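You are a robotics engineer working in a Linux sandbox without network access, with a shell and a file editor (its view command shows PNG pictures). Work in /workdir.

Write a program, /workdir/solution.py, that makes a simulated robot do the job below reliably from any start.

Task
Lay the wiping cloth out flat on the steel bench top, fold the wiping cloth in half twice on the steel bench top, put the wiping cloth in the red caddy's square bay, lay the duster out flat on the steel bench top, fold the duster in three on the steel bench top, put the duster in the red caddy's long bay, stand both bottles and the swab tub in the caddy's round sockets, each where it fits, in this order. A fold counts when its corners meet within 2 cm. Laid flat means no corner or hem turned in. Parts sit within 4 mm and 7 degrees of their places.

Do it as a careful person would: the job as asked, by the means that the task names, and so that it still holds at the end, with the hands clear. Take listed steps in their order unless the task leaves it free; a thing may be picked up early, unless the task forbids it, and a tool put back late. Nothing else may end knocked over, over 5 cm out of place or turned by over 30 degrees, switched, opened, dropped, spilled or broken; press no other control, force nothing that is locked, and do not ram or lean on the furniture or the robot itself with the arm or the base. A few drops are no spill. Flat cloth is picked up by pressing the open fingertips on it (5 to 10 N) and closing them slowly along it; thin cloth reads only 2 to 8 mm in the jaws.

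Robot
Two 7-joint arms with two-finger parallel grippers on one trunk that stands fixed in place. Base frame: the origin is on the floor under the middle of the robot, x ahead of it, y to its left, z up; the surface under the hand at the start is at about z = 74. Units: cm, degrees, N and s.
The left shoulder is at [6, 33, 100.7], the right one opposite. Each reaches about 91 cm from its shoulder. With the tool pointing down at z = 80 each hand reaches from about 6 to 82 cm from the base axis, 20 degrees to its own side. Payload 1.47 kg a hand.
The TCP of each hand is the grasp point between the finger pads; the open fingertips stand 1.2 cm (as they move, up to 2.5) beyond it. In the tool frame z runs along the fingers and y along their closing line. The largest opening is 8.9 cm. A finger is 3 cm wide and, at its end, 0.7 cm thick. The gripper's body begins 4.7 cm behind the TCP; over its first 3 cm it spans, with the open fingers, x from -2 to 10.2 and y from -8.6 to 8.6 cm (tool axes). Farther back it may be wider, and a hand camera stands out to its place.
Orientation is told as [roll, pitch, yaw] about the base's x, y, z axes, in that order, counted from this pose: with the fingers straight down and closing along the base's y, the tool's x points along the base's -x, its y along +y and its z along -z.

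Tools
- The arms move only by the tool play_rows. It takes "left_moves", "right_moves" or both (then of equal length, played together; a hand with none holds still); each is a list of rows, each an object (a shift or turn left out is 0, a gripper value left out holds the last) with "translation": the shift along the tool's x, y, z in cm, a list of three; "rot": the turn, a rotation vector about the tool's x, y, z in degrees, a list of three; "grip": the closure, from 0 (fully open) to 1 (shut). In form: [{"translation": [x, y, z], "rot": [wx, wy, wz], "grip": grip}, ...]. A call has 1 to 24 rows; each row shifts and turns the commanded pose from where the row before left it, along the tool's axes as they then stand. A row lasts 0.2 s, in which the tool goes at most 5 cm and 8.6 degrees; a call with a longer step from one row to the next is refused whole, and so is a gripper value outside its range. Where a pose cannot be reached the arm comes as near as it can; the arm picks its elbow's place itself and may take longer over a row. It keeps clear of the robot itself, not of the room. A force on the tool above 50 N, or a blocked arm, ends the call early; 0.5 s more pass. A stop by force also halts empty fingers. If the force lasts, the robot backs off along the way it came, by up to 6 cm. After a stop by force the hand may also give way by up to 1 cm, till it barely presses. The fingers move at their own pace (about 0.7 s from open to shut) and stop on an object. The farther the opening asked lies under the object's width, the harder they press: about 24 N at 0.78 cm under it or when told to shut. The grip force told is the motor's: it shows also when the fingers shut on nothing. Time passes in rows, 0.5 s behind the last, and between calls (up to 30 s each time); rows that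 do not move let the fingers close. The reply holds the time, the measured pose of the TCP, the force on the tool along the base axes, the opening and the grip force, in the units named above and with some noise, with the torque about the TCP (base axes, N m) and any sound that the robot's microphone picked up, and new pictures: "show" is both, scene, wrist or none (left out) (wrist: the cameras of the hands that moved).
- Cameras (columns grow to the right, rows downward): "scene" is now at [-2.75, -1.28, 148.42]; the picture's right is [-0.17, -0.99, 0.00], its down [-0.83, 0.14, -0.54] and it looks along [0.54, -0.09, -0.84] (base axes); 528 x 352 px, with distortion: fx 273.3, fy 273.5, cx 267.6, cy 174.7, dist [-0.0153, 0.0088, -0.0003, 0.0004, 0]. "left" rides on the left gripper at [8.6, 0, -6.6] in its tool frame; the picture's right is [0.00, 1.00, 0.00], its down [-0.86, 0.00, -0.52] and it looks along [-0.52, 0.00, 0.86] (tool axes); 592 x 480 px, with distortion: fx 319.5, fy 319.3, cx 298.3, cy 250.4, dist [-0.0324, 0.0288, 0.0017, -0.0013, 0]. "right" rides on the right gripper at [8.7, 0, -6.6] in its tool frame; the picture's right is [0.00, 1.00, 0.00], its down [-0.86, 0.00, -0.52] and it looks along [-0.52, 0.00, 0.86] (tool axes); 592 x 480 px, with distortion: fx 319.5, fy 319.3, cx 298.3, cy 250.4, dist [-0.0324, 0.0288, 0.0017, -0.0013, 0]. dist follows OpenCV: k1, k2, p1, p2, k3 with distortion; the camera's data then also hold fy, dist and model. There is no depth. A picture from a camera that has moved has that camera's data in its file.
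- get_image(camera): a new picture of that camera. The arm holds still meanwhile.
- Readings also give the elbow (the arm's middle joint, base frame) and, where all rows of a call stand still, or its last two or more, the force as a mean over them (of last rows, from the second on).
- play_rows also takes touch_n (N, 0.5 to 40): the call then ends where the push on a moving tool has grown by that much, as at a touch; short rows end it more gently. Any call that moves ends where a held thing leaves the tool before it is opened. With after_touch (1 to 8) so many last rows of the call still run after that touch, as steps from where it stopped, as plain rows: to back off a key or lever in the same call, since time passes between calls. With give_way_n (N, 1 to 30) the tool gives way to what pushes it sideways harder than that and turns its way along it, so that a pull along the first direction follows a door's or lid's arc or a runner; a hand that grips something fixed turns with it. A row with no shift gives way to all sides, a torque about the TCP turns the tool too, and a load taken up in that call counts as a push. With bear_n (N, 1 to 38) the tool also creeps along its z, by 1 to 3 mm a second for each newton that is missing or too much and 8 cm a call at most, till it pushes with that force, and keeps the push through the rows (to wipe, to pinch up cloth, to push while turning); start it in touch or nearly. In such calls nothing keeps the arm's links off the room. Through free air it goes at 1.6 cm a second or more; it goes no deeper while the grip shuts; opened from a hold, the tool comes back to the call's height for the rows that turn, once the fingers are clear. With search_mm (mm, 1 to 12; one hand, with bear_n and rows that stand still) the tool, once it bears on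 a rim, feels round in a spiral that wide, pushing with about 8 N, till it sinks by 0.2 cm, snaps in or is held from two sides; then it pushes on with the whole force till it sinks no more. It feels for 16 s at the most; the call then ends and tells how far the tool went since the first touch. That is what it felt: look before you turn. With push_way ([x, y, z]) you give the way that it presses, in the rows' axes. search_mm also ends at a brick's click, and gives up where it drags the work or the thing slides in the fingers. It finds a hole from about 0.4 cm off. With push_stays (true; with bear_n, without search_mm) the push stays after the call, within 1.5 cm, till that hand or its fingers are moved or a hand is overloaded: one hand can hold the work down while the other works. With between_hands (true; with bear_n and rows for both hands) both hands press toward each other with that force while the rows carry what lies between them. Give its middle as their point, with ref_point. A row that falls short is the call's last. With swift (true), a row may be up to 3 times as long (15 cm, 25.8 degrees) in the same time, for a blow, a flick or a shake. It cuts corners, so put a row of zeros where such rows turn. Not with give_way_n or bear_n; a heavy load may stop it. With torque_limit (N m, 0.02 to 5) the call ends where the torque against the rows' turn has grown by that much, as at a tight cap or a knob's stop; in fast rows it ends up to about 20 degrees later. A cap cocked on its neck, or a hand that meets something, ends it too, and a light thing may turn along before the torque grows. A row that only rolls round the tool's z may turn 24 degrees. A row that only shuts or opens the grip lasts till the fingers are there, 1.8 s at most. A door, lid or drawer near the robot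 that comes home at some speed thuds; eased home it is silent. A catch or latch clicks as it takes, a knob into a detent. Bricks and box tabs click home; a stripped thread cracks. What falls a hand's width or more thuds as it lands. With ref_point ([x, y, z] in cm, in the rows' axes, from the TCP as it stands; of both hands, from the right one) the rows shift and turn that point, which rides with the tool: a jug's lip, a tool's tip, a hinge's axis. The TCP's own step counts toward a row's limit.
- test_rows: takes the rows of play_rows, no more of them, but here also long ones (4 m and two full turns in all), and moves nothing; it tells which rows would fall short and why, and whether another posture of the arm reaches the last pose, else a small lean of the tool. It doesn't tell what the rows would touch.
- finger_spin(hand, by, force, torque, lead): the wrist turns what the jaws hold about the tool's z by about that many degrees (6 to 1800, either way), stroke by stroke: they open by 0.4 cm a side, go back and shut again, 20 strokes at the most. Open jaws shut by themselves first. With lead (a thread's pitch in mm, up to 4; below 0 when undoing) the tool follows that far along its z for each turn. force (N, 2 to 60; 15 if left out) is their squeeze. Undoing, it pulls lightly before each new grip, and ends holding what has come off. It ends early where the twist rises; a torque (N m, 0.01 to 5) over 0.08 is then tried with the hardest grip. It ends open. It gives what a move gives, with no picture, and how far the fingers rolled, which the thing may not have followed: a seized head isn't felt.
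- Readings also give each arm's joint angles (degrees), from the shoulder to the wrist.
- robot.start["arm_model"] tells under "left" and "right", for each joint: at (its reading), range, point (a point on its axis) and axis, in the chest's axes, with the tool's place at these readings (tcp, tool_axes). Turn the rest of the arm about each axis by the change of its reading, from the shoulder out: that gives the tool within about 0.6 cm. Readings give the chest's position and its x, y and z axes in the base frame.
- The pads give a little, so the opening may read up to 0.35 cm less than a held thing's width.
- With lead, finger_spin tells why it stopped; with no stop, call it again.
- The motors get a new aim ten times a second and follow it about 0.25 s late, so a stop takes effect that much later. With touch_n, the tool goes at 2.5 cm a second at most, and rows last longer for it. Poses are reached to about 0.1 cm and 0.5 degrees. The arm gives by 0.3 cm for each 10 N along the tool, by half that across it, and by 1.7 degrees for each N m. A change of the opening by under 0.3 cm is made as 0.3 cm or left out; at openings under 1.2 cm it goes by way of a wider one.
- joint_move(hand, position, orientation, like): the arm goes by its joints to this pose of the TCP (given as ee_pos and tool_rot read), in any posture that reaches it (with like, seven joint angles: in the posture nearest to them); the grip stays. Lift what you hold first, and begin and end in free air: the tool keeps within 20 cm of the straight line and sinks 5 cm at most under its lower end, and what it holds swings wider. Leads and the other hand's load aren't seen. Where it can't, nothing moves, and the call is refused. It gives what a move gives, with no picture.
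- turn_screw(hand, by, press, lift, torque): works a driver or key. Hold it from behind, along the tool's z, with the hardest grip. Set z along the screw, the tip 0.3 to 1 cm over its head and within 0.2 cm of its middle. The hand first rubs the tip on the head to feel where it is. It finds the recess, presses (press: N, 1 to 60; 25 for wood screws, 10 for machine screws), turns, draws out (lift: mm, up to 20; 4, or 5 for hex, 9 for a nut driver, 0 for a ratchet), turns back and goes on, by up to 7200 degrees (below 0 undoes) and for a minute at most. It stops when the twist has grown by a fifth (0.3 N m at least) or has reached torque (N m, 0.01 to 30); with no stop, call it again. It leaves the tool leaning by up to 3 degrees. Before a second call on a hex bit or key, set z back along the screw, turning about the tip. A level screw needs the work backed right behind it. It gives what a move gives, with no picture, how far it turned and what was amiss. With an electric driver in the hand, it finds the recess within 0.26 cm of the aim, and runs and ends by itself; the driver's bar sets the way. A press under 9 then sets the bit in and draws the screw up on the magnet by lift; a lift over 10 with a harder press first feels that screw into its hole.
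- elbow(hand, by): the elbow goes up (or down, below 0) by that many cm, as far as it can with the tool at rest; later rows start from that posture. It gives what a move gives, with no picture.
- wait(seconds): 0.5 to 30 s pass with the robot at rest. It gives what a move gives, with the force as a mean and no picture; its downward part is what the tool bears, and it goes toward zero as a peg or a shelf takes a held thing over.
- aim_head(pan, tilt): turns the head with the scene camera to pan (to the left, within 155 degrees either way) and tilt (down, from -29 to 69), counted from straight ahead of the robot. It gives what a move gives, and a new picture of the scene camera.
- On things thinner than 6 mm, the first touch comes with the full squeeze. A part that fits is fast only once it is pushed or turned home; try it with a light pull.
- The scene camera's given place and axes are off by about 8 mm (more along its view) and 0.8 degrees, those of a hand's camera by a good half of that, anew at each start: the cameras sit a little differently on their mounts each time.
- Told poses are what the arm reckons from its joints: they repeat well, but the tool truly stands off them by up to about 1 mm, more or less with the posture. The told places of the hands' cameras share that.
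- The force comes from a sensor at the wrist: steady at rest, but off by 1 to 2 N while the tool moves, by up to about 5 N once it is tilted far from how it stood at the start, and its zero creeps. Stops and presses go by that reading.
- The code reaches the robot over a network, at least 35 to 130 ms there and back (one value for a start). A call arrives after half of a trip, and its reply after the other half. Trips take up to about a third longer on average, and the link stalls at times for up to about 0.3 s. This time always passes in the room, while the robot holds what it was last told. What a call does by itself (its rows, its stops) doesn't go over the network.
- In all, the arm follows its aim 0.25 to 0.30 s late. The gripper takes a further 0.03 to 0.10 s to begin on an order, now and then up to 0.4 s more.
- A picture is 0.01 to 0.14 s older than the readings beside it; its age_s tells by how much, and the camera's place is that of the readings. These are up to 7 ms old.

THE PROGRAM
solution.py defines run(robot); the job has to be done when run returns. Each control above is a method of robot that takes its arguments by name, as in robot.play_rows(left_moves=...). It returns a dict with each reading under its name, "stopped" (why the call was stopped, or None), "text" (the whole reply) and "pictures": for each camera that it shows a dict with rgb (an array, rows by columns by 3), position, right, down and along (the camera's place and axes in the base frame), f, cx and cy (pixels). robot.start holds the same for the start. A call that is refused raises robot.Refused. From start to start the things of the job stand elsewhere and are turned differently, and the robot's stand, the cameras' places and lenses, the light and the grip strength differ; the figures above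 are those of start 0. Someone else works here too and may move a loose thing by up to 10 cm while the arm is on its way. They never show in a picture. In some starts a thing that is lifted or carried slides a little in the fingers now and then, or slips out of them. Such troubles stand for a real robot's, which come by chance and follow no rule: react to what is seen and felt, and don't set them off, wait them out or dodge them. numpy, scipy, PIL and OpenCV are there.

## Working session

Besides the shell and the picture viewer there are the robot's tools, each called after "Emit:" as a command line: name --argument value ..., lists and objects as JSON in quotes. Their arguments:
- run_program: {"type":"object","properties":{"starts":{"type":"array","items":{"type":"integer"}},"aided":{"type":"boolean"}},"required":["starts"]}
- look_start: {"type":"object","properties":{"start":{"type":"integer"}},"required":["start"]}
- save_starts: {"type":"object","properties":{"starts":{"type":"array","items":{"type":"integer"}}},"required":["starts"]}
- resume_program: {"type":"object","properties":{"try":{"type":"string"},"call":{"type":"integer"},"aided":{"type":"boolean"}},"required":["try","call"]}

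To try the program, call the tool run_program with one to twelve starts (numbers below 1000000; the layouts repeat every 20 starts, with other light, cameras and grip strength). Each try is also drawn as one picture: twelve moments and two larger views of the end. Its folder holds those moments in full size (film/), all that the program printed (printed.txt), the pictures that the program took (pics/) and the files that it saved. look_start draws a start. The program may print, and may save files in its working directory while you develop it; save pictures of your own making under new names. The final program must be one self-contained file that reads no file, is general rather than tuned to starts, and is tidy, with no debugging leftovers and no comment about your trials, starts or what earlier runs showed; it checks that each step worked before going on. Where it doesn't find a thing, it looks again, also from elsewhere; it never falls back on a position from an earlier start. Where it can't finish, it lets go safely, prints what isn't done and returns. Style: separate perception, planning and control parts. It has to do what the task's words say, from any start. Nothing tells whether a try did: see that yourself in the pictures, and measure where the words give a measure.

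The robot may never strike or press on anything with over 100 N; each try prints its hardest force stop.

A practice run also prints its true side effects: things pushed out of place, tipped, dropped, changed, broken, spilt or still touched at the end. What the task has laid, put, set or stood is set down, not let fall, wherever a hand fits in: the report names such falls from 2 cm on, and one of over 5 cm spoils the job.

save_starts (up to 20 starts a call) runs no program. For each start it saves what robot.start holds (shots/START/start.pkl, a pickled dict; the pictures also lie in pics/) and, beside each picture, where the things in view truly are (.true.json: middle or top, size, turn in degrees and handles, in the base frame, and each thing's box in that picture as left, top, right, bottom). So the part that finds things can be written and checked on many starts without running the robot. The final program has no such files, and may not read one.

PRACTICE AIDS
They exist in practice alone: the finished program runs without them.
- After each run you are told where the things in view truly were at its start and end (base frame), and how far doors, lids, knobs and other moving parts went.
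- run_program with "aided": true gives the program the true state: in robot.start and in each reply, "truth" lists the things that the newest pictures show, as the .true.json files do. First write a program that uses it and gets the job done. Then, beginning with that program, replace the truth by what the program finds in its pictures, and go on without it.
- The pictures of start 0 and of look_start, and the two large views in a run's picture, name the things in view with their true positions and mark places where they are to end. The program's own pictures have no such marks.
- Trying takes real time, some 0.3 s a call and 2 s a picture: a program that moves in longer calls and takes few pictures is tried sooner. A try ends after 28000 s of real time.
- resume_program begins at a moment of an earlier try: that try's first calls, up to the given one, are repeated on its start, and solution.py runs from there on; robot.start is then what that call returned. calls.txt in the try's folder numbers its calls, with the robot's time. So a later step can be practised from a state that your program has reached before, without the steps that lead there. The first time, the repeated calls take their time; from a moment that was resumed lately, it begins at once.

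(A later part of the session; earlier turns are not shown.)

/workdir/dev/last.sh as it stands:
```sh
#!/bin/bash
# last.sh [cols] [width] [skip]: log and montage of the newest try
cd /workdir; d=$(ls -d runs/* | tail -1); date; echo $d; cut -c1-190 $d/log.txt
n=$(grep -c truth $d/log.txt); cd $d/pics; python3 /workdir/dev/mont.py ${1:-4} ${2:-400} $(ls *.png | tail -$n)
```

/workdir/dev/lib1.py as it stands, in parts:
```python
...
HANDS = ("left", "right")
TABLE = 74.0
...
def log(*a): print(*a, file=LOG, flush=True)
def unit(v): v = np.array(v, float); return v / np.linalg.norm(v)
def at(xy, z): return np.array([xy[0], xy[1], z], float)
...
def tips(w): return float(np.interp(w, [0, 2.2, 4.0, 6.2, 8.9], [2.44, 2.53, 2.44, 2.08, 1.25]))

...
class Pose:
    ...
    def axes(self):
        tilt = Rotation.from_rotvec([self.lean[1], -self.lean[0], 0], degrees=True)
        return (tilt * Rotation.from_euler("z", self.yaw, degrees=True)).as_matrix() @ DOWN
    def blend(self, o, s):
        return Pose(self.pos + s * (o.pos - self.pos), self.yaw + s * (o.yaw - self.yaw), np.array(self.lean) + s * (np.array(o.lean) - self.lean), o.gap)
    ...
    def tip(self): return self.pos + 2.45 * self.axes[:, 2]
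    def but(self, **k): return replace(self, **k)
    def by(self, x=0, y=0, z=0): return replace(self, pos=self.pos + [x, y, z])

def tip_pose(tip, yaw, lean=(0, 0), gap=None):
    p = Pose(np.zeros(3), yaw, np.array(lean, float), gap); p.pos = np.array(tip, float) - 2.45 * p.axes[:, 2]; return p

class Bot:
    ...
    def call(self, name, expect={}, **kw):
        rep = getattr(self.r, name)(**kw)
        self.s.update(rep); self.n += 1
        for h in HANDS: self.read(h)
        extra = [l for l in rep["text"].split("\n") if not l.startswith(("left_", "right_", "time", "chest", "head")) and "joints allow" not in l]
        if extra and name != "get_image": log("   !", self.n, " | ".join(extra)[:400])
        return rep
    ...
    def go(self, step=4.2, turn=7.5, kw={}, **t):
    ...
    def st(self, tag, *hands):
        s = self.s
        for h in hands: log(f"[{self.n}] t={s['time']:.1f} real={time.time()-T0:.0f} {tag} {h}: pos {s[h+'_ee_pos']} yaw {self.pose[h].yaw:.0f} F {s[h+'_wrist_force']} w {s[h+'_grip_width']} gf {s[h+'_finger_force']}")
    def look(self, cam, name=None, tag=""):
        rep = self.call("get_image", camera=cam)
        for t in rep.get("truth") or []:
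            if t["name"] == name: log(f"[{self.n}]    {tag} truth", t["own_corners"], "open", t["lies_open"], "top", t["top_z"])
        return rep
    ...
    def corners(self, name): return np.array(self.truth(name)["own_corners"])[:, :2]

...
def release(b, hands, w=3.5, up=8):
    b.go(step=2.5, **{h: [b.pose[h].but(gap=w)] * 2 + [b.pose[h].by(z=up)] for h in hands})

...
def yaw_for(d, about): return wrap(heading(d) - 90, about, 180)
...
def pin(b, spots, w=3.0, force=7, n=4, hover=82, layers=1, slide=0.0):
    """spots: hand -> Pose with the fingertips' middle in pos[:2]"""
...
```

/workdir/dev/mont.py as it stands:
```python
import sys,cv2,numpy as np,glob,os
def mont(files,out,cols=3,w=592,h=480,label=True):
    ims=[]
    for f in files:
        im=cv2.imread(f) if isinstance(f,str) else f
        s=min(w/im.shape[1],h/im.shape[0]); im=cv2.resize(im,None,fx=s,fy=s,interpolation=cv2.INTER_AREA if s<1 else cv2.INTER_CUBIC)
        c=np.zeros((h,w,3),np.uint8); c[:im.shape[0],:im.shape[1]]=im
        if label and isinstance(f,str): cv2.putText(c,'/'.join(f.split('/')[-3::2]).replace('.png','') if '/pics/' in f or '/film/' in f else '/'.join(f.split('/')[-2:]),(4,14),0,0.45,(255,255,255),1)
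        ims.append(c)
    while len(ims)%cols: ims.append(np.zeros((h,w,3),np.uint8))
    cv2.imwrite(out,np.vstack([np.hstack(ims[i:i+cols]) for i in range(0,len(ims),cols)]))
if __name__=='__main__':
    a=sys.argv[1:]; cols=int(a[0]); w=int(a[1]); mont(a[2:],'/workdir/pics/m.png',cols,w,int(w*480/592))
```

```bash
cd /workdir && python3 dev/mont.py 2 700 start0/pics/000_scene.png start0/pics/000_left.png start0/pics/000_right.png && python3 - <<'E'
import pickle
d=pickle.load(open('runs/012_start0/shots.pkl','rb'))
print(d['start'].keys())
print(d['shots'][0]['pic'].keys())
for k,v in d['shots'][0]['pic'].items():
    if k!='rgb': print(k,v)
import cv2
import sys
sys.path.insert(0,'dev')
from mont import mont
mont([s['pic']['rgb'][:,:,::-1].copy() for s in d['shots']],'pics/m2.png',4,480,390)
E
```

```text
dict_keys(['stopped', 'text', 'time', 'left_ee_pos', 'left_tool_rot', 'left_wrist_force', 'left_torque', 'left_grip_width', 'left_finger_force', 'left_joint angles', 'left_elbow', 'right_ee_pos', 'right_tool_rot', 'right_wrist_force', 'right_torque', 'right_grip_width', 'right_finger_force', 'right_joint angles', 'right_elbow', 'chest position', 'chest axes', 'head pan, tilt', 'truth', 'pictures', 'arm_model'])
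dict_keys(['position', 'right', 'down', 'along', 'f', 'cx', 'cy', 'fy', 'dist', 'model', 'age_s', 'rgb'])
position [ 37.62 -48.59 118.7 ]
right [-0.9408  0.3389  0.0026]
down [0.2912 0.8045 0.5176]
along [ 0.1734  0.4876 -0.8556]
f 319.5
cx 298.3
cy 250.4
fy 319.3
dist [-0.0324  0.0288  0.0017 -0.0013  0.    ]
model radial
age_s 0.073
```

View /workdir/pics/m.png

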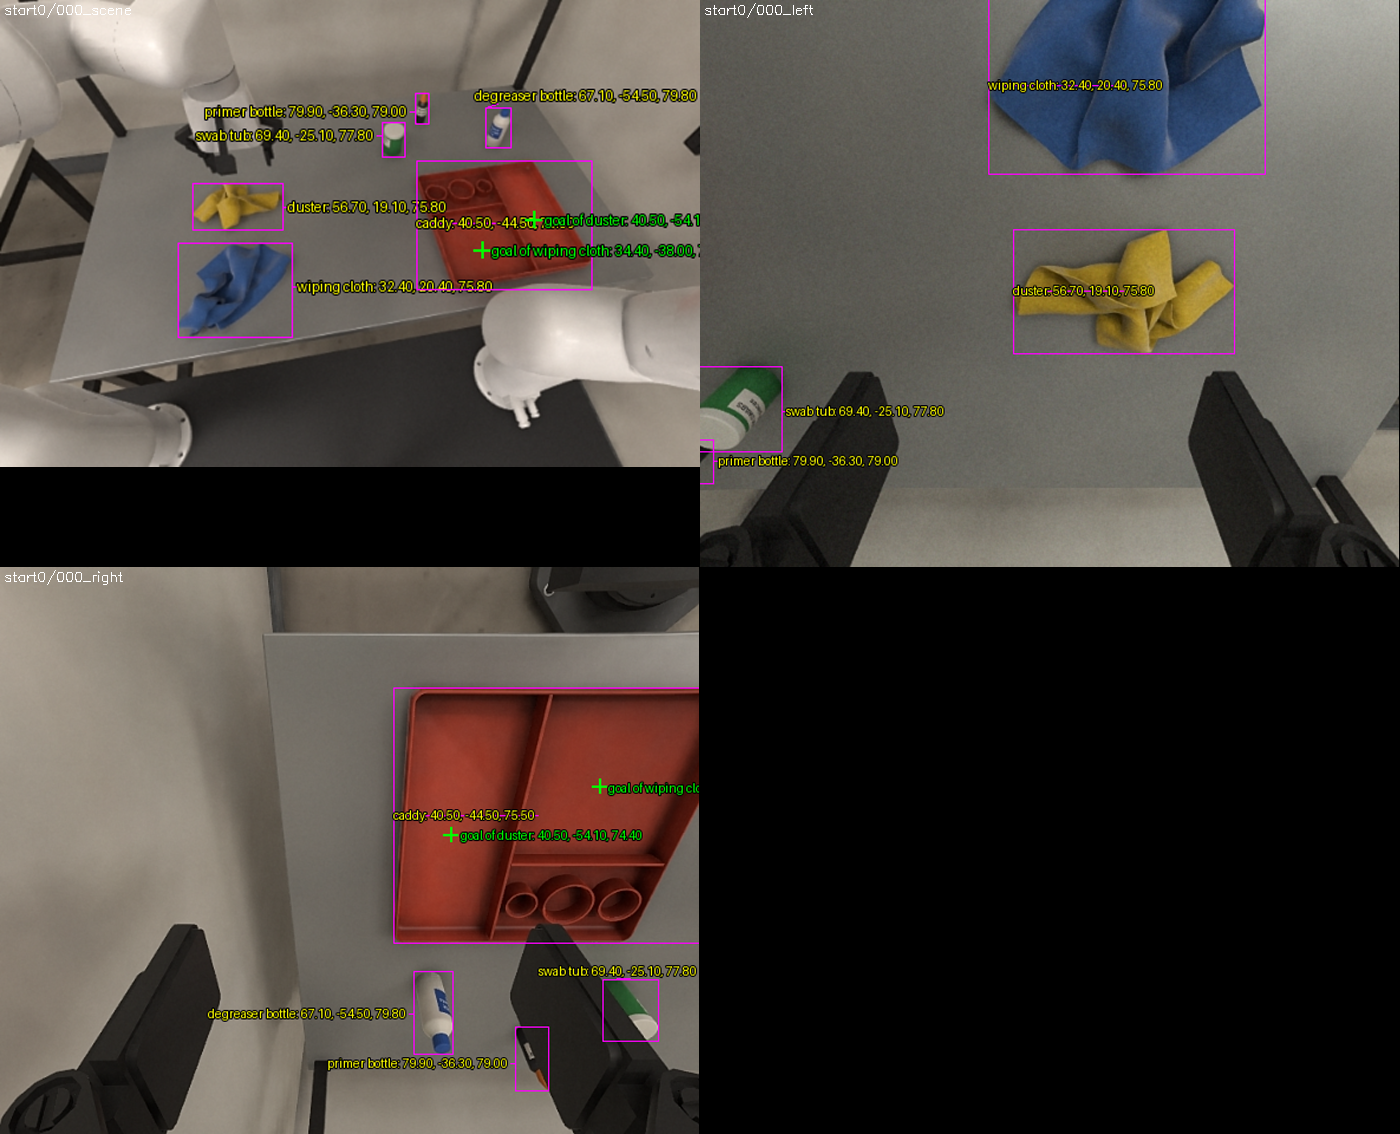

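View /workdir/pics/m2.png

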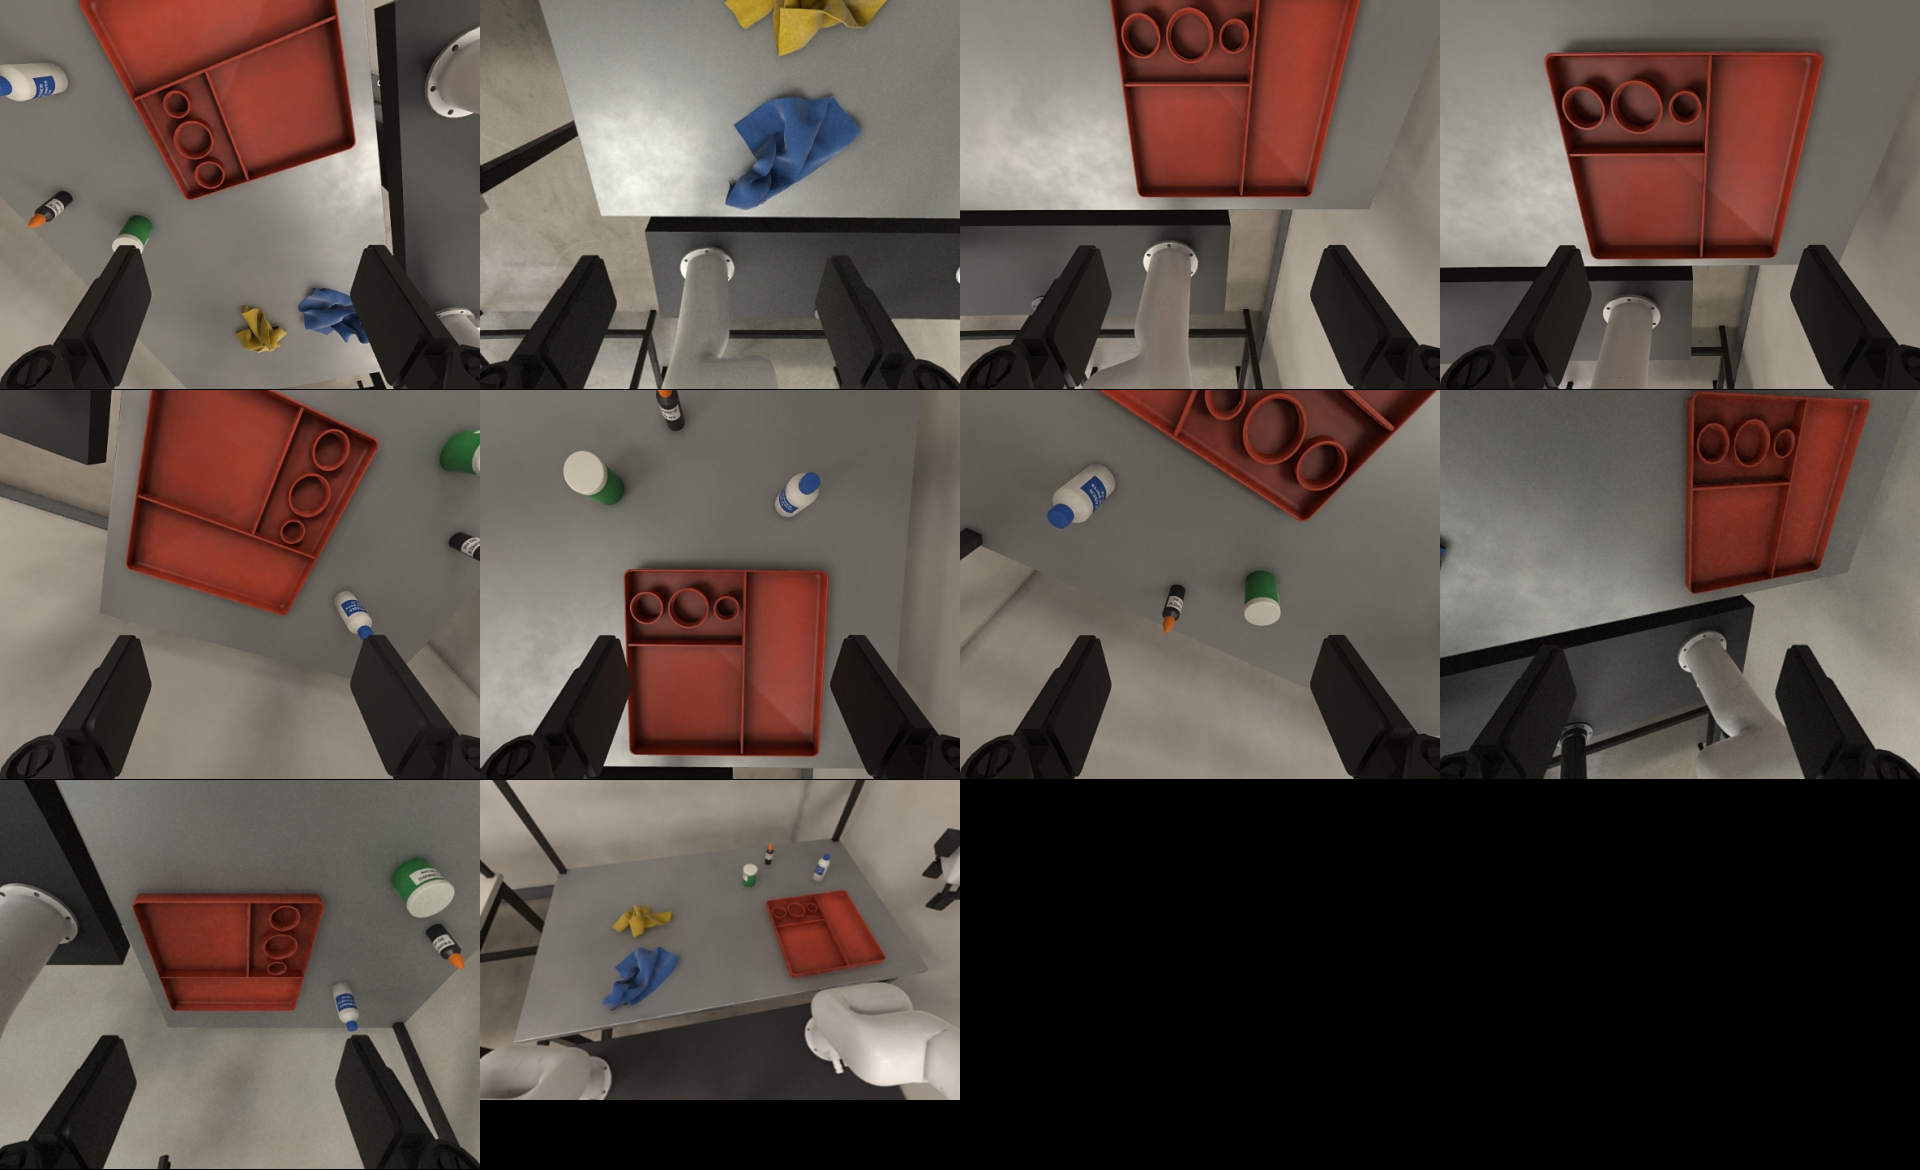

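```bash
cd /workdir && cat > dev/e9.py <<'E'
def flip(b, grabs, ends, N, w=4.0, inset=1.3, force=7, layers=1, top=None, turn=65, look="left", leans=None, slide=0.0, a=2.9):
    """grabs: hand -> (corner, inward diagonal, yaw, turn sign); ends: hand -> (target corner, inward diagonal there)"""
    leans = leans or {h: ((0, 0), (0, 0)) for h in grabs}
    pin(b, {h: Pose(c + d * inset, y, leans[h][0]) for h, (c, d, y, s) in grabs.items()}, w=w, force=force, layers=layers)
    b.look(look, N, "pinched")
    paths = {}
    for h, (c, d, y, s) in grabs.items():
        p = b.pose[h].tip[:2]; q = ends[h][0] + ends[h][1] * a; L = np.linalg.norm(q - p); P = []
        p1 = c + d * a
        for u, z in [(0.06, .1), (.2, .27), (.35, .4), (.5, .46), (.65, .4), (.8, .27), (.94, .1), (1, 0)]:
            l0, l1 = np.array(leans[h][0], float), np.array(leans[h][1], float)
            P.append(tip_pose(at(p1 + (q - p1) * u, TABLE + 0.3 + 0.7 * u + z * L), y + s * turn * u, l0 + (l1 - l0) * u))
        paths[h] = P
    b.go(step=2.0, **{h: P[:4] for h, P in paths.items()}); b.st("apex", *grabs); b.look(look, N, "apex")
    b.go(step=2.0, **{h: P[4:] for h, P in paths.items()}); b.st("down", *grabs); b.look(look, N, "down")
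    release(b, list(grabs), 4.5); b.look(look, N, "released")

def run(robot):
    b = Bot(robot); N = "wiping cloth"
    C = b.corners(N)
    b.call("joint_move", hand="right", position=[45, -25, 100], orientation=[0, 0, 135], like=[10, 0, 0, 120, 0, 60, 30])
    b.call("joint_move", hand="left", position=[50, 25, 100], orientation=[0, 0, -135], like=[10, 0, 0, 120, 0, 60, 30])
    m = C.mean(0); D = [unit(m - c) for c in C]
    flip(b, {"left": (C[0], D[0], yaw_for(D[0], 225), 1), "right": (C[1], D[1], yaw_for(D[1], 135), -1)}, {"left": (C[3], D[3]), "right": (C[2], D[2])}, N)
    b.go(left=Pose(at([60, 5], 102), 180), right=Pose(at([40, -30], 100), 180)); b.look("left", N, "fold 1")
    log("CALL", b.n)
    for name, yl, yr, d in [("y", 270, 90, (0, 1)), ("y", 225, 135, (0, 1)), ("y", 180, 180, (0, 1))]:
        for lean in (0, 15, 30):
            L = tip_pose([50, 18, 84], yl, (0, -lean)); R = tip_pose([50, -18, 84], yr, (0, lean))
            if lean == 0 and yl == 270: b.go(left=L.by(z=8), right=R.by(z=8))
            b.go(left=L, right=R)
            rows = {h + "_moves": b.rows(h, [P.by(y=-s * (5 + 0.5 * k)) for k in range(22)]) for h, P, s in (("left", L, 1), ("right", R, -1))}
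            rep = robot.test_rows(**rows)
            log(yl, yr, lean, rep["text"][:300].replace("\n", " | "))
E
cat dev/lib1.py dev/e9.py > solution.py
```

```text
(no output)
```

Emit:
resume_program --try "004_start0" --call 19 --aided true

```text
start 0: the program ran to its end; ended at 94 s after 32 calls; force stops 0; side effects: none; picture: runs/013_start0/film.png
truly, at the start (base frame, cm): wiping cloth middle [32.4, 20.4, 75.8], its own corners [[28.6, 28.5, 74.2], [30.3, 18.9, 74.1], [39.1, 6.9, 74.1], [39.1, 27.9, 74.1]], 34% lying open; steel bench top top [56.0, -10.0, 74.0], turned -90.0 degrees; red caddy's square bay top [34.4, -38.0, 74.4], turned -90.0 degrees; duster middle [56.7, 19.1, 75.8], its own corners [[55.7, 29.6, 74.5], [56.5, 20.4, 74.1], [58.2, 7.1, 74.1], [54.9, 22.5, 77.9]], 24% lying open; red caddy's long bay top [40.5, -54.1, 74.4], turned -90.0 degrees; degreaser bottle middle [67.1, -54.5, 79.8], turned -174.0 degrees; swab tub middle [69.4, -25.1, 77.8], turned 173.0 degrees; primer bottle middle [79.9, -36.3, 79.0], turned -106.0 degrees; caddy middle [40.5, -44.5, 75.5], turned -90.0 degrees
truly, at the end (base frame, cm): wiping cloth middle [58.8, 1.8, 74.4], its own corners [[44.3, 4.6, 74.7], [66.0, -7.8, 76.1], [71.3, -10.1, 74.1], [64.2, 18.2, 74.2]], 62% lying open; steel bench top top [56.0, -10.0, 74.0], turned -90.0 degrees; red caddy's square bay top [34.4, -38.0, 74.4], turned -90.0 degrees; duster middle [50.8, 40.4, 76.0], its own corners [[50.6, 51.4, 74.4], [47.9, 41.6, 74.1], [52.4, 33.8, 74.2], [48.9, 44.2, 77.5]], 20% lying open; red caddy's long bay top [40.5, -54.1, 74.4], turned -90.0 degrees; swab tub middle [69.4, -25.1, 77.8], turned 173.0 degrees; primer bottle middle [79.9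, -36.3, 79.0], turned -106.0 degrees; caddy middle [40.5, -44.5, 75.5], turned -90.0 degrees
```

```bash
cd /workdir && sed -i 's/cut -c1-190/cut -c1-330/' dev/last.sh && dev/last.sh 3 500
```

```text
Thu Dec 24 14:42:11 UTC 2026
runs/013_start0
[4] t=63.8 real=33 pinched left: pos [40.28, 19.06, 76.6] yaw 223 F [-0.5, -1.4, 8.7] w 0.13 gf 1.6
[4] t=63.8 real=33 pinched right: pos [40.49, -7.81, 76.57] yaw 135 F [0.8, 4.5, 6.4] w 0.26 gf 18.8
[5]    pinched truth [[40.3, 19.1, 74.2], [40.3, -7.9, 74.0], [67.6, -9.7, 74.1], [67.2, 19.3, 74.1]] open 0.99 top 75.2
   ! 6 stopped in row 3 (left hand): the held thing left the tool; the commanded pose is now the measured one
[6] t=65.2 real=38 apex left: pos [43.48, 18.19, 80.1] yaw 229 F [0.2, -0.1, -0.2] w 0.03 gf 0.0
[6] t=65.2 real=38 apex right: pos [43.78, -7.5, 80.08] yaw 129 F [-0.2, -0.2, -0.6] w 0.26 gf 18.7
[7]    apex truth [[38.2, 18.6, 74.6], [43.2, -7.9, 77.2], [67.7, -10.0, 74.1], [67.0, 19.1, 74.1]] open 0.95 top 78.5
[8] t=69.4 real=51 down left: pos [65.34, 16.95, 77.47] yaw 288 F [0.2, -0.1, 0.1] w 0.03 gf 0.1
[8] t=69.4 real=51 down right: pos [65.78, -8.12, 77.41] yaw 70 F [0.0, 0.2, 0.2] w 0.26 gf 18.8
[9]    down truth [[44.3, 4.6, 74.6], [65.1, -7.7, 74.4], [71.3, -10.1, 74.1], [65.2, 18.4, 74.1]] open 0.62 top 76.6
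[11]    released truth [[44.3, 4.6, 74.7], [66.0, -7.8, 76.1], [71.3, -10.1, 74.1], [64.2, 18.2, 74.2]] open 0.62 top 76.7
[13]    fold 1 truth [[44.3, 4.6, 74.7], [66.0, -7.8, 76.1], [71.3, -10.1, 74.1], [64.2, 18.2, 74.2]] open 0.62 top 76.7
CALL 13
270 90 0 every row is in reach
270 90 15 every row is in reach
270 90 30 every row is in reach
225 135 0 every row is in reach
225 135 15 every row is in reach
225 135 30 every row is in reach
180 180 0 every row is in reach
180 180 15 every row is in reach
180 180 30 every row is in reach
```

View /workdir/pics/m.png

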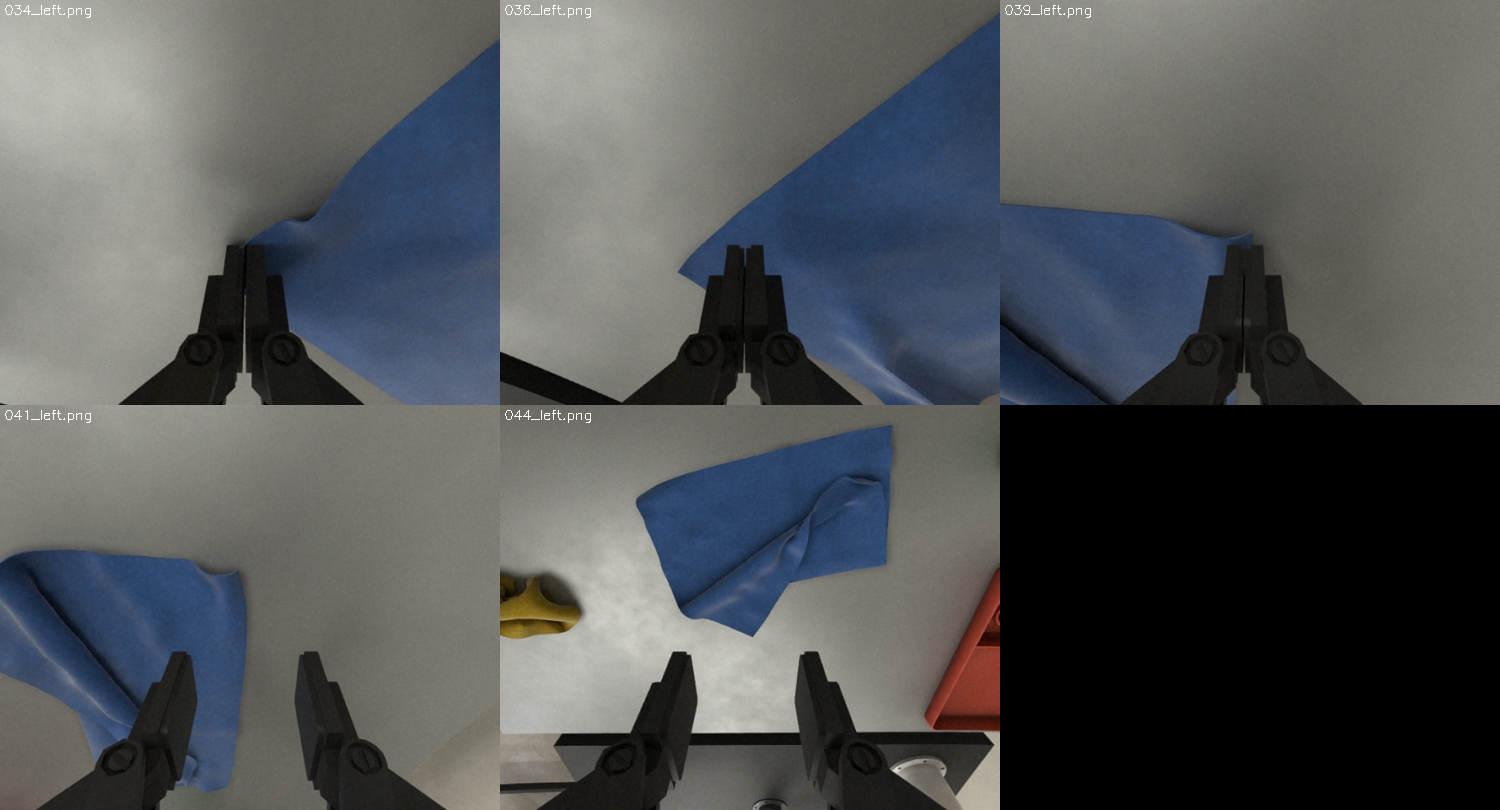

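```bash
cd /workdir && cat > dev/e10.py <<'E'
def run(robot):
    b = Bot(robot)
    b.call("joint_move", hand="right", position=[45, -25, 100], orientation=[0, 0, 135], like=[10, 0, 0, 120, 0, 60, 30])
    b.call("joint_move", hand="left", position=[50, 25, 100], orientation=[0, 0, -135], like=[10, 0, 0, 120, 0, 60, 30])
    for yl, yr, lean, gap in [(270, 90, 0, 0), (270, 90, 12, 0), (270, 90, 12, 4.5), (270, 90, 25, 4.5), (270, 90, 35, 4.5), (225, 135, 15, 4), (225, 135, 30, 4), (180, 180, 25, 4)]:
        L = tip_pose([50, 14, 86], yl, (0, -lean), gap); R = tip_pose([50, -14, 86], yr, (0, lean), gap)
        b.go(left=L, right=R)
        b.go(step=0.6, left=L.by(y=-12), right=R.by(y=12), kw=dict(touch_n=3))
        log(yl, yr, lean, gap, "tips apart", (b.pose["left"].tip - b.pose["right"].tip).round(1), b.s["left_wrist_force"], b.s["left_elbow"], b.s["right_elbow"])
        b.go(left=L, right=R)
E
cat dev/lib1.py dev/e10.py > solution.py
```

```text
(no output)
```

Emit:
resume_program --try "004_start0" --call 19 --aided true

```text
start 0: the program ran to its end; ended at 120 s after 26 calls; force stops 0; side effects: none; picture: runs/014_start0/film.png
truly, at the start (base frame, cm): wiping cloth middle [32.4, 20.4, 75.8], its own corners [[28.6, 28.5, 74.2], [30.3, 18.9, 74.1], [39.1, 6.9, 74.1], [39.1, 27.9, 74.1]], 34% lying open; steel bench top top [56.0, -10.0, 74.0], turned -90.0 degrees; red caddy's square bay top [34.4, -38.0, 74.4], turned -90.0 degrees; duster middle [56.7, 19.1, 75.8], its own corners [[55.7, 29.6, 74.5], [56.5, 20.4, 74.1], [58.2, 7.1, 74.1], [54.9, 22.5, 77.9]], 24% lying open; red caddy's long bay top [40.5, -54.1, 74.4], turned -90.0 degrees; degreaser bottle middle [67.1, -54.5, 79.8], turned -174.0 degrees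; swab tub middle [69.4, -25.1, 77.8], turned 173.0 degrees; primer bottle middle [79.9, -36.3, 79.0], turned -106.0 degrees; caddy middle [40.5, -44.5, 75.5], turned -90.0 degrees
truly, at the end (base frame, cm): wiping cloth middle [54.0, 5.0, 74.1], its own corners [[39.3, 20.2, 74.1], [39.5, -9.1, 74.1], [67.8, -10.2, 74.1], [67.4, 19.0, 74.1]], 98% lying open; steel bench top top [56.0, -10.0, 74.0], turned -90.0 degrees; red caddy's square bay top [34.4, -38.0, 74.4], turned -90.0 degrees; duster middle [50.8, 40.4, 76.0], its own corners [[50.6, 51.4, 74.4], [47.9, 41.6, 74.1], [52.4, 33.8, 74.2], [48.9, 44.2, 77.5]], 20% lying open; red caddy's long bay top [40.5, -54.1, 74.4], turned -90.0 degrees; degreaser bottle middle [67.1, -54.5, 79.8], turned -174.0 degrees; swab tub middle [69.4, -25.1, 77.8], turned 173.0 degrees; primer bottle middle [79.9, -36.3, 79.0], turned -106.0 degrees; caddy middle [40.5, -44.5, 75.5], turned -90.0 degrees
```

```bash
cd /workdir && cut -c1-260 $(ls -d runs/* | tail -1)/log.txt
```

```text
   ! 4 stopped in row 17 (left hand): the force on the tool changed by as much as was asked (hand on the other arm); the commanded pose now lies on the row's line, as far along as the tool got
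270 90 0 0 tips apart [ 0.  10.9 -0.1] [0.1, 0.4, 0.2] [18.4, 29.2, 127.51] [18.62, -29.71, 127.49]
   ! 7 stopped in row 20 (left hand): the force on the tool changed by as much as was asked (hand on the other arm); the commanded pose now lies on the row's line, as far along as the tool got
270 90 12 0 tips apart [-0.   6.2 -0.2] [0.2, 0.0, 0.0] [17.4, 29.8, 128.02] [17.71, -30.1, 127.91]
   ! 10 stopped in row 20 (left hand): the force on the tool changed by as much as was asked (hand on the other arm); the commanded pose now lies on the row's line, as far along as the tool got
270 90 12 4.5 tips apart [0.  6.2 0.1] [0.0, 0.5, 0.1] [17.41, 29.58, 127.99] [17.71, -30.0, 127.89]
270 90 25 4.5 tips apart [-0.1  3.8 -0.1] [0.3, 0.0, 0.2] [17.0, 30.1, 128.21] [16.99, -30.51, 128.2]
270 90 35 4.5 tips apart [0.  4.1 0. ] [0.1, 0.2, 0.1] [16.9, 30.69, 128.31] [17.1, -30.99, 128.33]
   ! 19 stopped in row 21 (left hand): the force on the tool changed by as much as was asked; the commanded pose now lies on the row's line, as far along as the tool got
225 135 15 4 tips apart [-0.2  6.3  0. ] [-0.9, 0.3, 0.2] [17.2, 30.1, 128.09] [17.62, -30.4, 127.99]
   ! 22 stopped in row 20 (right hand): the force on the tool changed by as much as was asked (hand on the other arm); the commanded pose now lies on the row's line, as far along as the tool got
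225 135 30 4 tips apart [ 0.1  4.7 -0.1] [1.2, 0.8, -0.2] [16.89, 30.81, 128.31] [16.91, -31.1, 128.29]
   ! 25 stopped in row 21 (left hand): the force on the tool changed by as much as was asked (hand on the other arm); the commanded pose now lies on the row's line, as far along as the tool got
180 180 25 4 tips apart [-0.   6.4  0.1] [0.2, -0.1, 0.0] [16.61, 30.69, 128.39] [16.81, -31.0, 128.41]
```

```bash
cd /workdir && cat > dev/e11.py <<'E'
def gather(b, spots, w, force=7, n=5, layers=1, hover=82):
    """spots: hand -> (Pose with tips' middle xy, world shift of the hand while closing)"""
    low = {}
    for h, (p, sh) in spots.items():
        z = TABLE + 0.4 + 0.2 * layers + 1.2 * math.sin(math.radians(np.linalg.norm(p.lean))) + tips(w) - 2.45
        low[h] = tip_pose(at(p.pos, z), p.yaw, p.lean, w)
    b.go(**{h: [p.by(z=hover - 77), p] for h, p in low.items()})
    g = 1 - w / 8.9; rows = {}
    for h, (p, sh) in spots.items():
        t = (b.pose[h].axes.T @ at(np.array(sh) / n, 0)).tolist()
        rows[h + "_moves"] = [{}] * 3 + [{"grip": g + (1 - g) * i / n, "translation": t} for i in range(1, n + 1)] + [{"grip": 1}] * 3
    b.call("play_rows", bear_n=force, **rows)
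    b.st("pinched", *spots)
def point_pose(p, off, yaw, lean, gap=None):
    q = Pose(np.zeros(3), yaw, np.array(lean, float), gap); q.pos = np.array(p, float) - q.axes @ np.array(off, float); return q
ARC = [(0.05, .08), (.2, .22), (.35, .33), (.5, .38), (.65, .34), (.8, .24), (.93, .1), (1, 0)]
def run(robot):
    b = Bot(robot); N = "wiping cloth"; w = 3.6; END = 50
    C = b.corners(N)
    b.call("joint_move", hand="right", position=[55, -20, 100], orientation=[0, 0, 180], like=[10, 0, 0, 120, 0, 60, 0])
    b.call("joint_move", hand="left", position=[55, 22, 100], orientation=[0, 0, 180], like=[10, 0, 0, 120, 0, 60, 0])
    ex = unit(C[3] - C[0] + C[2] - C[1]); ey = unit(C[3] - C[2]); Y = yaw_for(ey, 180)
    S = {"left": (C[3], C[0], -ey), "right": (C[2], C[1], ey)}
    gather(b, {h: (Pose(c + i * (0.8 + w / 2) - 0.5 * ex, Y), i * (w / 2 - .15)) for h, (c, t, i) in S.items()}, w)
    b.look("left", N, "pinched"); off = (-1.2, 0, 2.45); paths = {}
    for h, (c, t, i) in S.items():
        p = c + i * (0.8 + w - .15) - 1.7 * ex; q = t + i * (0.8 + w - .15) + 1.7 * ex; L = np.linalg.norm(q - p)
        end = END if h == "left" else 0
        paths[h] = [point_pose(at(p + (q - p) * u, TABLE + 0.2 + 0.5 * u + z * L), off, Y, ex * end * min(1, 1.3 * u)) for u, z in ARC]
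    b.go(step=2.0, **{h: P[:4] for h, P in paths.items()}); b.st("apex", *S); b.look("left", N, "apex")
    b.go(step=2.0, **{h: P[4:] for h, P in paths.items()}); b.st("down", *S); b.look("left", N, "down"); b.look("right")
    o = {h: b.pose[h].by(*(-S[h][2] * 1.8)).but(gap=w) for h in S}
    b.go(**{h: [b.pose[h].blend(o[h], .5).but(gap=w / 2), o[h], o[h], o[h]] for h in S}); b.look("left", N, "open"); b.look("right")
    b.go(step=2, **{h: [o[h].by(*(-ex * 4), 1.5), o[h].by(*(-ex * 5), 10)] for h in S})
    b.go(left=Pose(at([52, 5], 102), 180, gap=8.9), right=Pose(at([40, -30], 100), 180)); b.look("left", N, "fold 1")
    log("CALL", b.n)
E
cat dev/lib1.py dev/e11.py > solution.py; cat > dev/last.sh <<'E'
#!/bin/bash
# last.sh cols width n: log and montage of the newest try
cd /workdir; d=$(ls -d runs/* | tail -1); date; echo $d; cut -c1-200 $d/log.txt
n=${3:-$(grep -c truth $d/log.txt)}; cd $d/pics; python3 /workdir/dev/mont.py ${1:-4} ${2:-400} $(ls *.png | tail -$n)
E
```

```text
(no output)
```

Emit:
resume_program --try "004_start0" --call 19 --aided true

```text
start 0: the program ran to its end; ended at 71 s after 16 calls; force stops 0; side effects: none; picture: runs/015_start0/film.png
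truly, at the start (base frame, cm): wiping cloth middle [32.4, 20.4, 75.8], its own corners [[28.6, 28.5, 74.2], [30.3, 18.9, 74.1], [39.1, 6.9, 74.1], [39.1, 27.9, 74.1]], 34% lying open; steel bench top top [56.0, -10.0, 74.0], turned -90.0 degrees; red caddy's square bay top [34.4, -38.0, 74.4], turned -90.0 degrees; duster middle [56.7, 19.1, 75.8], its own corners [[55.7, 29.6, 74.5], [56.5, 20.4, 74.1], [58.2, 7.1, 74.1], [54.9, 22.5, 77.9]], 24% lying open; red caddy's long bay top [40.5, -54.1, 74.4], turned -90.0 degrees; degreaser bottle middle [67.1, -54.5, 79.8], turned -174.0 degrees; swab tub middle [69.4, -25.1, 77.8], turned 173.0 degrees; primer bottle middle [79.9, -36.3, 79.0], turned -106.0 degrees; caddy middle [40.5, -44.5, 75.5], turned -90.0 degrees
truly, at the end (base frame, cm): wiping cloth middle [43.6, 7.1, 74.3], its own corners [[37.6, 22.0, 74.1], [39.5, -7.6, 74.1], [42.2, -7.4, 74.4], [44.6, 20.2, 74.4]], 42% lying open; steel bench top top [56.0, -10.0, 74.0], turned -90.0 degrees; red caddy's square bay top [34.4, -38.0, 74.4], turned -90.0 degrees; duster middle [50.8, 40.4, 76.0], its own corners [[50.6, 51.4, 74.4], [47.9, 41.6, 74.1], [52.4, 33.8, 74.2], [48.9, 44.2, 77.5]], 20% lying open; red caddy's long bay top [40.5, -54.1, 74.4], turned -90.0 degrees; swab tub middle [69.4, -25.1, 77.8], turned 173.0 degrees; primer bottle middle [79.9, -36.3, 79.0], turned -106.0 degrees; caddy middle [40.5, -44.5, 75.5], turned -90.0 degrees
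```

```bash
cd /workdir && dev/last.sh 4 420 7
```

```text
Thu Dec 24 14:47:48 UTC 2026
runs/015_start0
[4] t=58.1 real=16 pinched left: pos [67.17, 14.95, 76.63] yaw 181 F [-0.5, 1.8, 7.1] w 0.26 gf 20.9
[4] t=58.1 real=16 pinched right: pos [67.38, -6.04, 76.62] yaw 180 F [-0.9, -1.6, 7.5] w 0.26 gf 23.2
[5]    pinched truth [[39.8, 20.4, 74.1], [39.8, -9.2, 74.1], [68.2, -7.2, 74.1], [68.9, 16.5, 74.1]] open 0.93 top 75.8
[6] t=61.1 real=25 apex left: pos [52.96, 15.33, 86.15] yaw 181 F [-0.1, -0.5, -0.1] w 0.26 gf 20.9
[6] t=61.1 real=25 apex right: pos [54.61, -5.4, 85.82] yaw 181 F [0.3, -0.6, -0.1] w 0.26 gf 23.4
[7]    apex truth [[39.4, 20.2, 74.1], [39.7, -9.2, 74.1], [55.6, -6.0, 82.1], [56.5, 16.0, 83.8]] open 0.55 top 85.9
[8] t=64.2 real=34 down left: pos [40.12, 15.97, 77.28] yaw 181 F [0.9, 0.0, 2.8] w 0.26 gf 21.0
[8] t=64.2 real=34 down right: pos [42.37, -4.9, 77.16] yaw 181 F [-0.1, -0.2, 0.5] w 0.26 gf 23.3
[9]    down truth [[38.0, 20.0, 74.1], [39.7, -9.2, 74.1], [43.5, -5.9, 74.3], [44.2, 16.5, 76.1]] open 0.41 top 77.8
[12]    open truth [[37.8, 22.4, 74.1], [39.5, -7.5, 74.1], [43.6, -6.8, 74.4], [44.9, 19.9, 74.4]] open 0.41 top 75.8
[16]    fold 1 truth [[37.6, 22.0, 74.1], [39.5, -7.6, 74.1], [42.2, -7.4, 74.4], [44.6, 20.2, 74.4]] open 0.42 top 75.8
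CALL 16
```

View /workdir/pics/m.png

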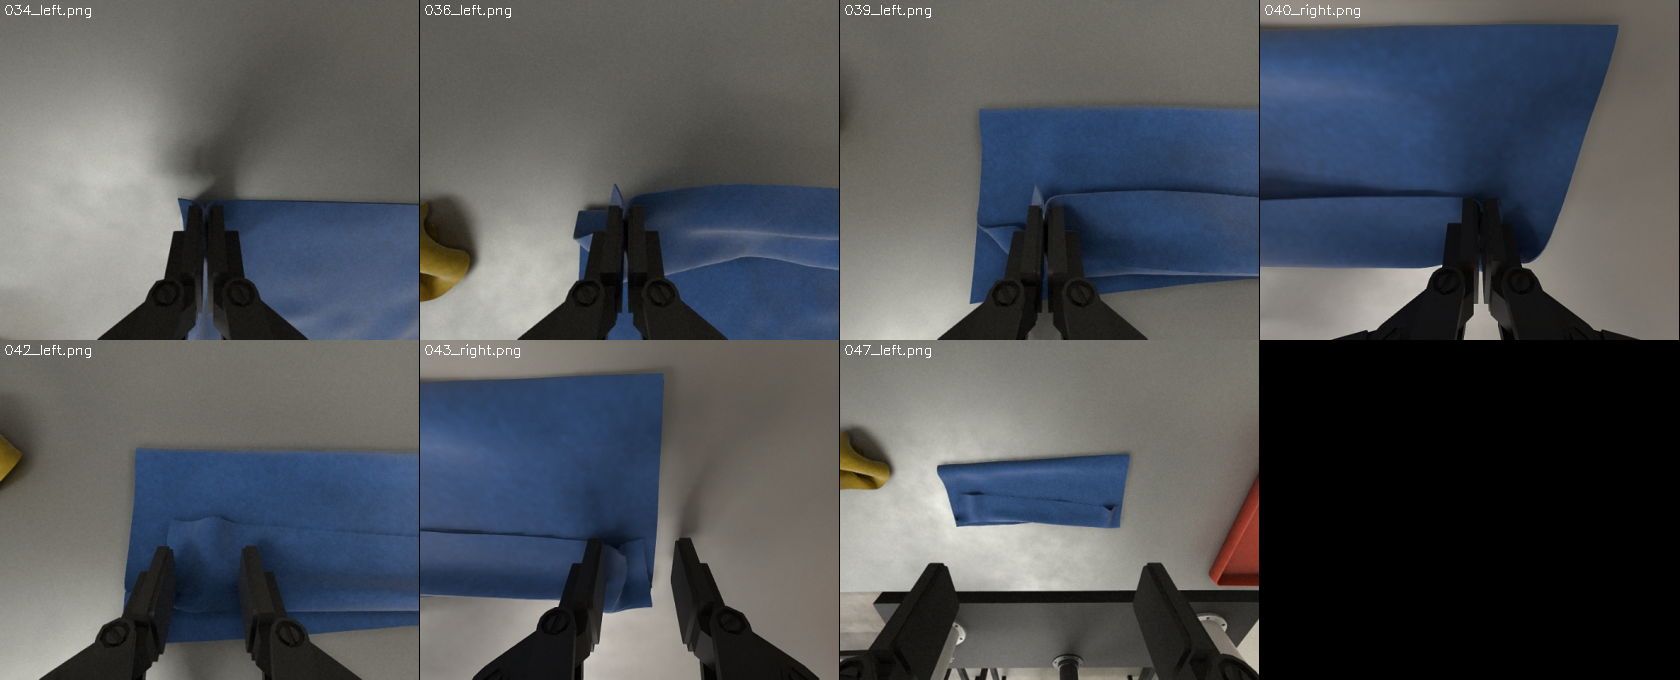

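```bash
cd /workdir && sed -n '1,/^ARC/p' dev/e11.py | grep -v '^ARC' >> dev/lib1.py && cat >> dev/lib1.py <<'E'

def carry(b, rel, path, step=2.0, turn=6.0):
    """rel: hand -> Pose relative to the middle between the tips; path: tips' middle points"""
    return b.go(step=step, turn=turn, **{h: [r.but(pos=r.pos + p) for p in path] for h, r in rel.items()})
def frame(b, hands):
    m = np.mean([b.pose[h].tip for h in hands], 0)
    return m, {h: Pose(b.pose[h].pos - m, b.pose[h].yaw, b.pose[h].lean) for h in hands}
def spread_open(b, inward, w, up=8):
    o = {h: b.pose[h].by(*(-d * w / 2)).but(gap=w) for h, d in inward.items()}
    b.go(step=2.5, **{h: [b.pose[h].blend(o[h], .5).but(gap=w / 2), o[h], o[h], o[h].by(z=up)] for h in o})
E
cat > dev/e12.py <<'E'
def run(robot):
    b = Bot(robot); N = "wiping cloth"; w = 4.0; L = 29.3
    C = b.corners(N)
    b.call("joint_move", hand="right", position=[45, -25, 100], orientation=[0, 0, 135], like=[10, 0, 0, 120, 0, 60, 30])
    b.call("joint_move", hand="left", position=[50, 25, 100], orientation=[0, 0, -135], like=[10, 0, 0, 120, 0, 60, 30])
    m = C.mean(0); D = [unit(m - c) for c in C]; S = {"left": (C[0], D[0], 225), "right": (C[1], D[1], 135)}
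    gather(b, {h: (Pose(c + 1.5 * d, yaw_for(d, y)), d * (w / 2 - .15)) for h, (c, d, y) in S.items()}, w)
    b.look("left", N, "pinched")
    m, rel = frame(b, HANDS); a = 3.35 * .707; G = L - a; ex = np.array([1., 0]); X0 = np.array([44., 5.])
    P = lambda s, z: at(X0 + s * ex, TABLE + z)
    carry(b, rel, [m + [0, 0, 3], P(-1, G - 6), P(-4, G + 2.5)] + [P(-4, G + 2.5)] * 8, step=2.5); b.st("hung", *HANDS); b.look("scene", N, "hung")
    top = L / 2 - a
    carry(b, rel, [P(-1, G + 1), P(2, G - 1.5), P(L / 2 + 2, top - 1)] + [P(L / 2 + 2, top - 1)] * 2); b.look("left", N, "half"); b.look("right"); b.look("scene")
    C = b.corners(N); t = (C[2] + C[3]) / 2 + a * ex; log("target", t)
    s = b.pose["left"].tip * .5 + b.pose["right"].tip * .5
    path = [at(s[:2] + (t - s[:2]) * u, TABLE + 0.6 + (s[2] - TABLE - .6) * z) for u, z in [(.15, .98), (.4, .8), (.7, .48), (.9, .2), (1, 0)]]
    carry(b, rel, path, step=1.5); b.st("down", *HANDS); b.look("left", N, "down")
    spread_open(b, {h: S[h][1] for h in S}, w); b.look("left", N, "released")
    b.go(left=Pose(at([55, 5], 102), 180, gap=8.9), right=Pose(at([40, -30], 100), 180, gap=8.9)); b.look("left", N, "fold 1")
    log("CALL", b.n)
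E
cat dev/lib1.py dev/e12.py > solution.py
```

```text
(no output)
```

Emit:
resume_program --try "004_start0" --call 19 --aided true

```text
start 0: the program ran to its end; ended at 76 s after 17 calls; force stops 0; side effects: none; picture: runs/016_start0/film.png
truly, at the start (base frame, cm): wiping cloth middle [32.4, 20.4, 75.8], its own corners [[28.6, 28.5, 74.2], [30.3, 18.9, 74.1], [39.1, 6.9, 74.1], [39.1, 27.9, 74.1]], 34% lying open; steel bench top top [56.0, -10.0, 74.0], turned -90.0 degrees; red caddy's square bay top [34.4, -38.0, 74.4], turned -90.0 degrees; duster middle [56.7, 19.1, 75.8], its own corners [[55.7, 29.6, 74.5], [56.5, 20.4, 74.1], [58.2, 7.1, 74.1], [54.9, 22.5, 77.9]], 24% lying open; red caddy's long bay top [40.5, -54.1, 74.4], turned -90.0 degrees; degreaser bottle middle [67.1, -54.5, 79.8], turned -174.0 degrees; swab tub middle [69.4, -25.1, 77.8], turned 173.0 degrees; primer bottle middle [79.9, -36.3, 79.0], turned -106.0 degrees; caddy middle [40.5, -44.5, 75.5], turned -90.0 degrees
truly, at the end (base frame, cm): wiping cloth middle [50.0, -0.4, 74.2], its own corners [[45.6, 13.5, 75.8], [46.3, -12.9, 74.2], [42.2, -15.4, 74.6], [42.0, 13.9, 75.5]], 55% lying open; steel bench top top [56.0, -10.0, 74.0], turned -90.0 degrees; red caddy's square bay top [34.4, -38.0, 74.4], turned -90.0 degrees; duster middle [50.8, 40.4, 76.0], its own corners [[50.6, 51.4, 74.4], [47.9, 41.6, 74.1], [52.4, 33.8, 74.2], [48.9, 44.2, 77.5]], 20% lying open; red caddy's long bay top [40.5, -54.1, 74.4], turned -90.0 degrees; swab tub middle [69.4, -25.1, 77.8], turned 173.0 degrees; primer bottle middle [79.9, -36.3, 79.0], turned -106.0 degrees; caddy middle [40.5, -44.5, 75.5], turned -90.0 degrees
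```

```bash
cd /workdir && dev/last.sh 4 420 8
```

```text
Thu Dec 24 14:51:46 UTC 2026
runs/016_start0
[4] t=58.4 real=20 pinched left: pos [41.59, 17.78, 76.6] yaw 223 F [-1.8, 1.5, 7.3] w 0.16 gf 10.0
[4] t=58.4 real=20 pinched right: pos [41.85, -6.75, 76.56] yaw 135 F [-0.9, -1.1, 6.1] w 0.26 gf 18.8
[5]    pinched truth [[41.7, 17.9, 74.3], [41.9, -6.8, 74.1], [67.9, -9.9, 74.1], [67.6, 19.3, 74.1]] open 0.95 top 75.3
[6] t=63.6 real=40 hung left: pos [39.86, 17.16, 105.6] yaw 223 F [0.1, -0.2, 0.0] w 0.16 gf 9.7
[6] t=63.6 real=40 hung right: pos [40.11, -7.22, 105.54] yaw 135 F [-0.1, -0.5, -0.2] w 0.26 gf 19.0
[7]    hung truth [[40.0, 17.3, 103.2], [40.1, -7.3, 103.0], [42.3, -14.2, 78.2], [38.9, 14.6, 74.4]] open 0.21 top 104.1
[9]    half truth [[60.6, 17.6, 85.4], [60.8, -7.4, 85.3], [46.4, -14.8, 74.6], [41.1, 13.8, 75.3]] open 0.67 top 86.3
target [46.11845 -0.5    ]
[12] t=71.8 real=75 down left: pos [45.97, 11.78, 77.05] yaw 223 F [0.3, -0.3, 0.9] w 0.16 gf 9.9
[12] t=71.8 real=75 down right: pos [46.19, -12.85, 77.03] yaw 135 F [0.3, -0.4, 0.0] w 0.26 gf 19.0
[13]    down truth [[46.1, 12.0, 74.7], [46.2, -12.9, 74.5], [42.2, -15.5, 74.6], [42.0, 13.7, 75.3]] open 0.55 top 75.6
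[15]    released truth [[45.6, 13.5, 75.8], [46.3, -12.9, 74.2], [42.2, -15.4, 74.6], [42.0, 13.9, 75.5]] open 0.55 top 75.8
[17]    fold 1 truth [[45.6, 13.5, 75.8], [46.3, -12.9, 74.2], [42.2, -15.4, 74.6], [42.0, 13.9, 75.5]] open 0.55 top 75.8
CALL 17
```

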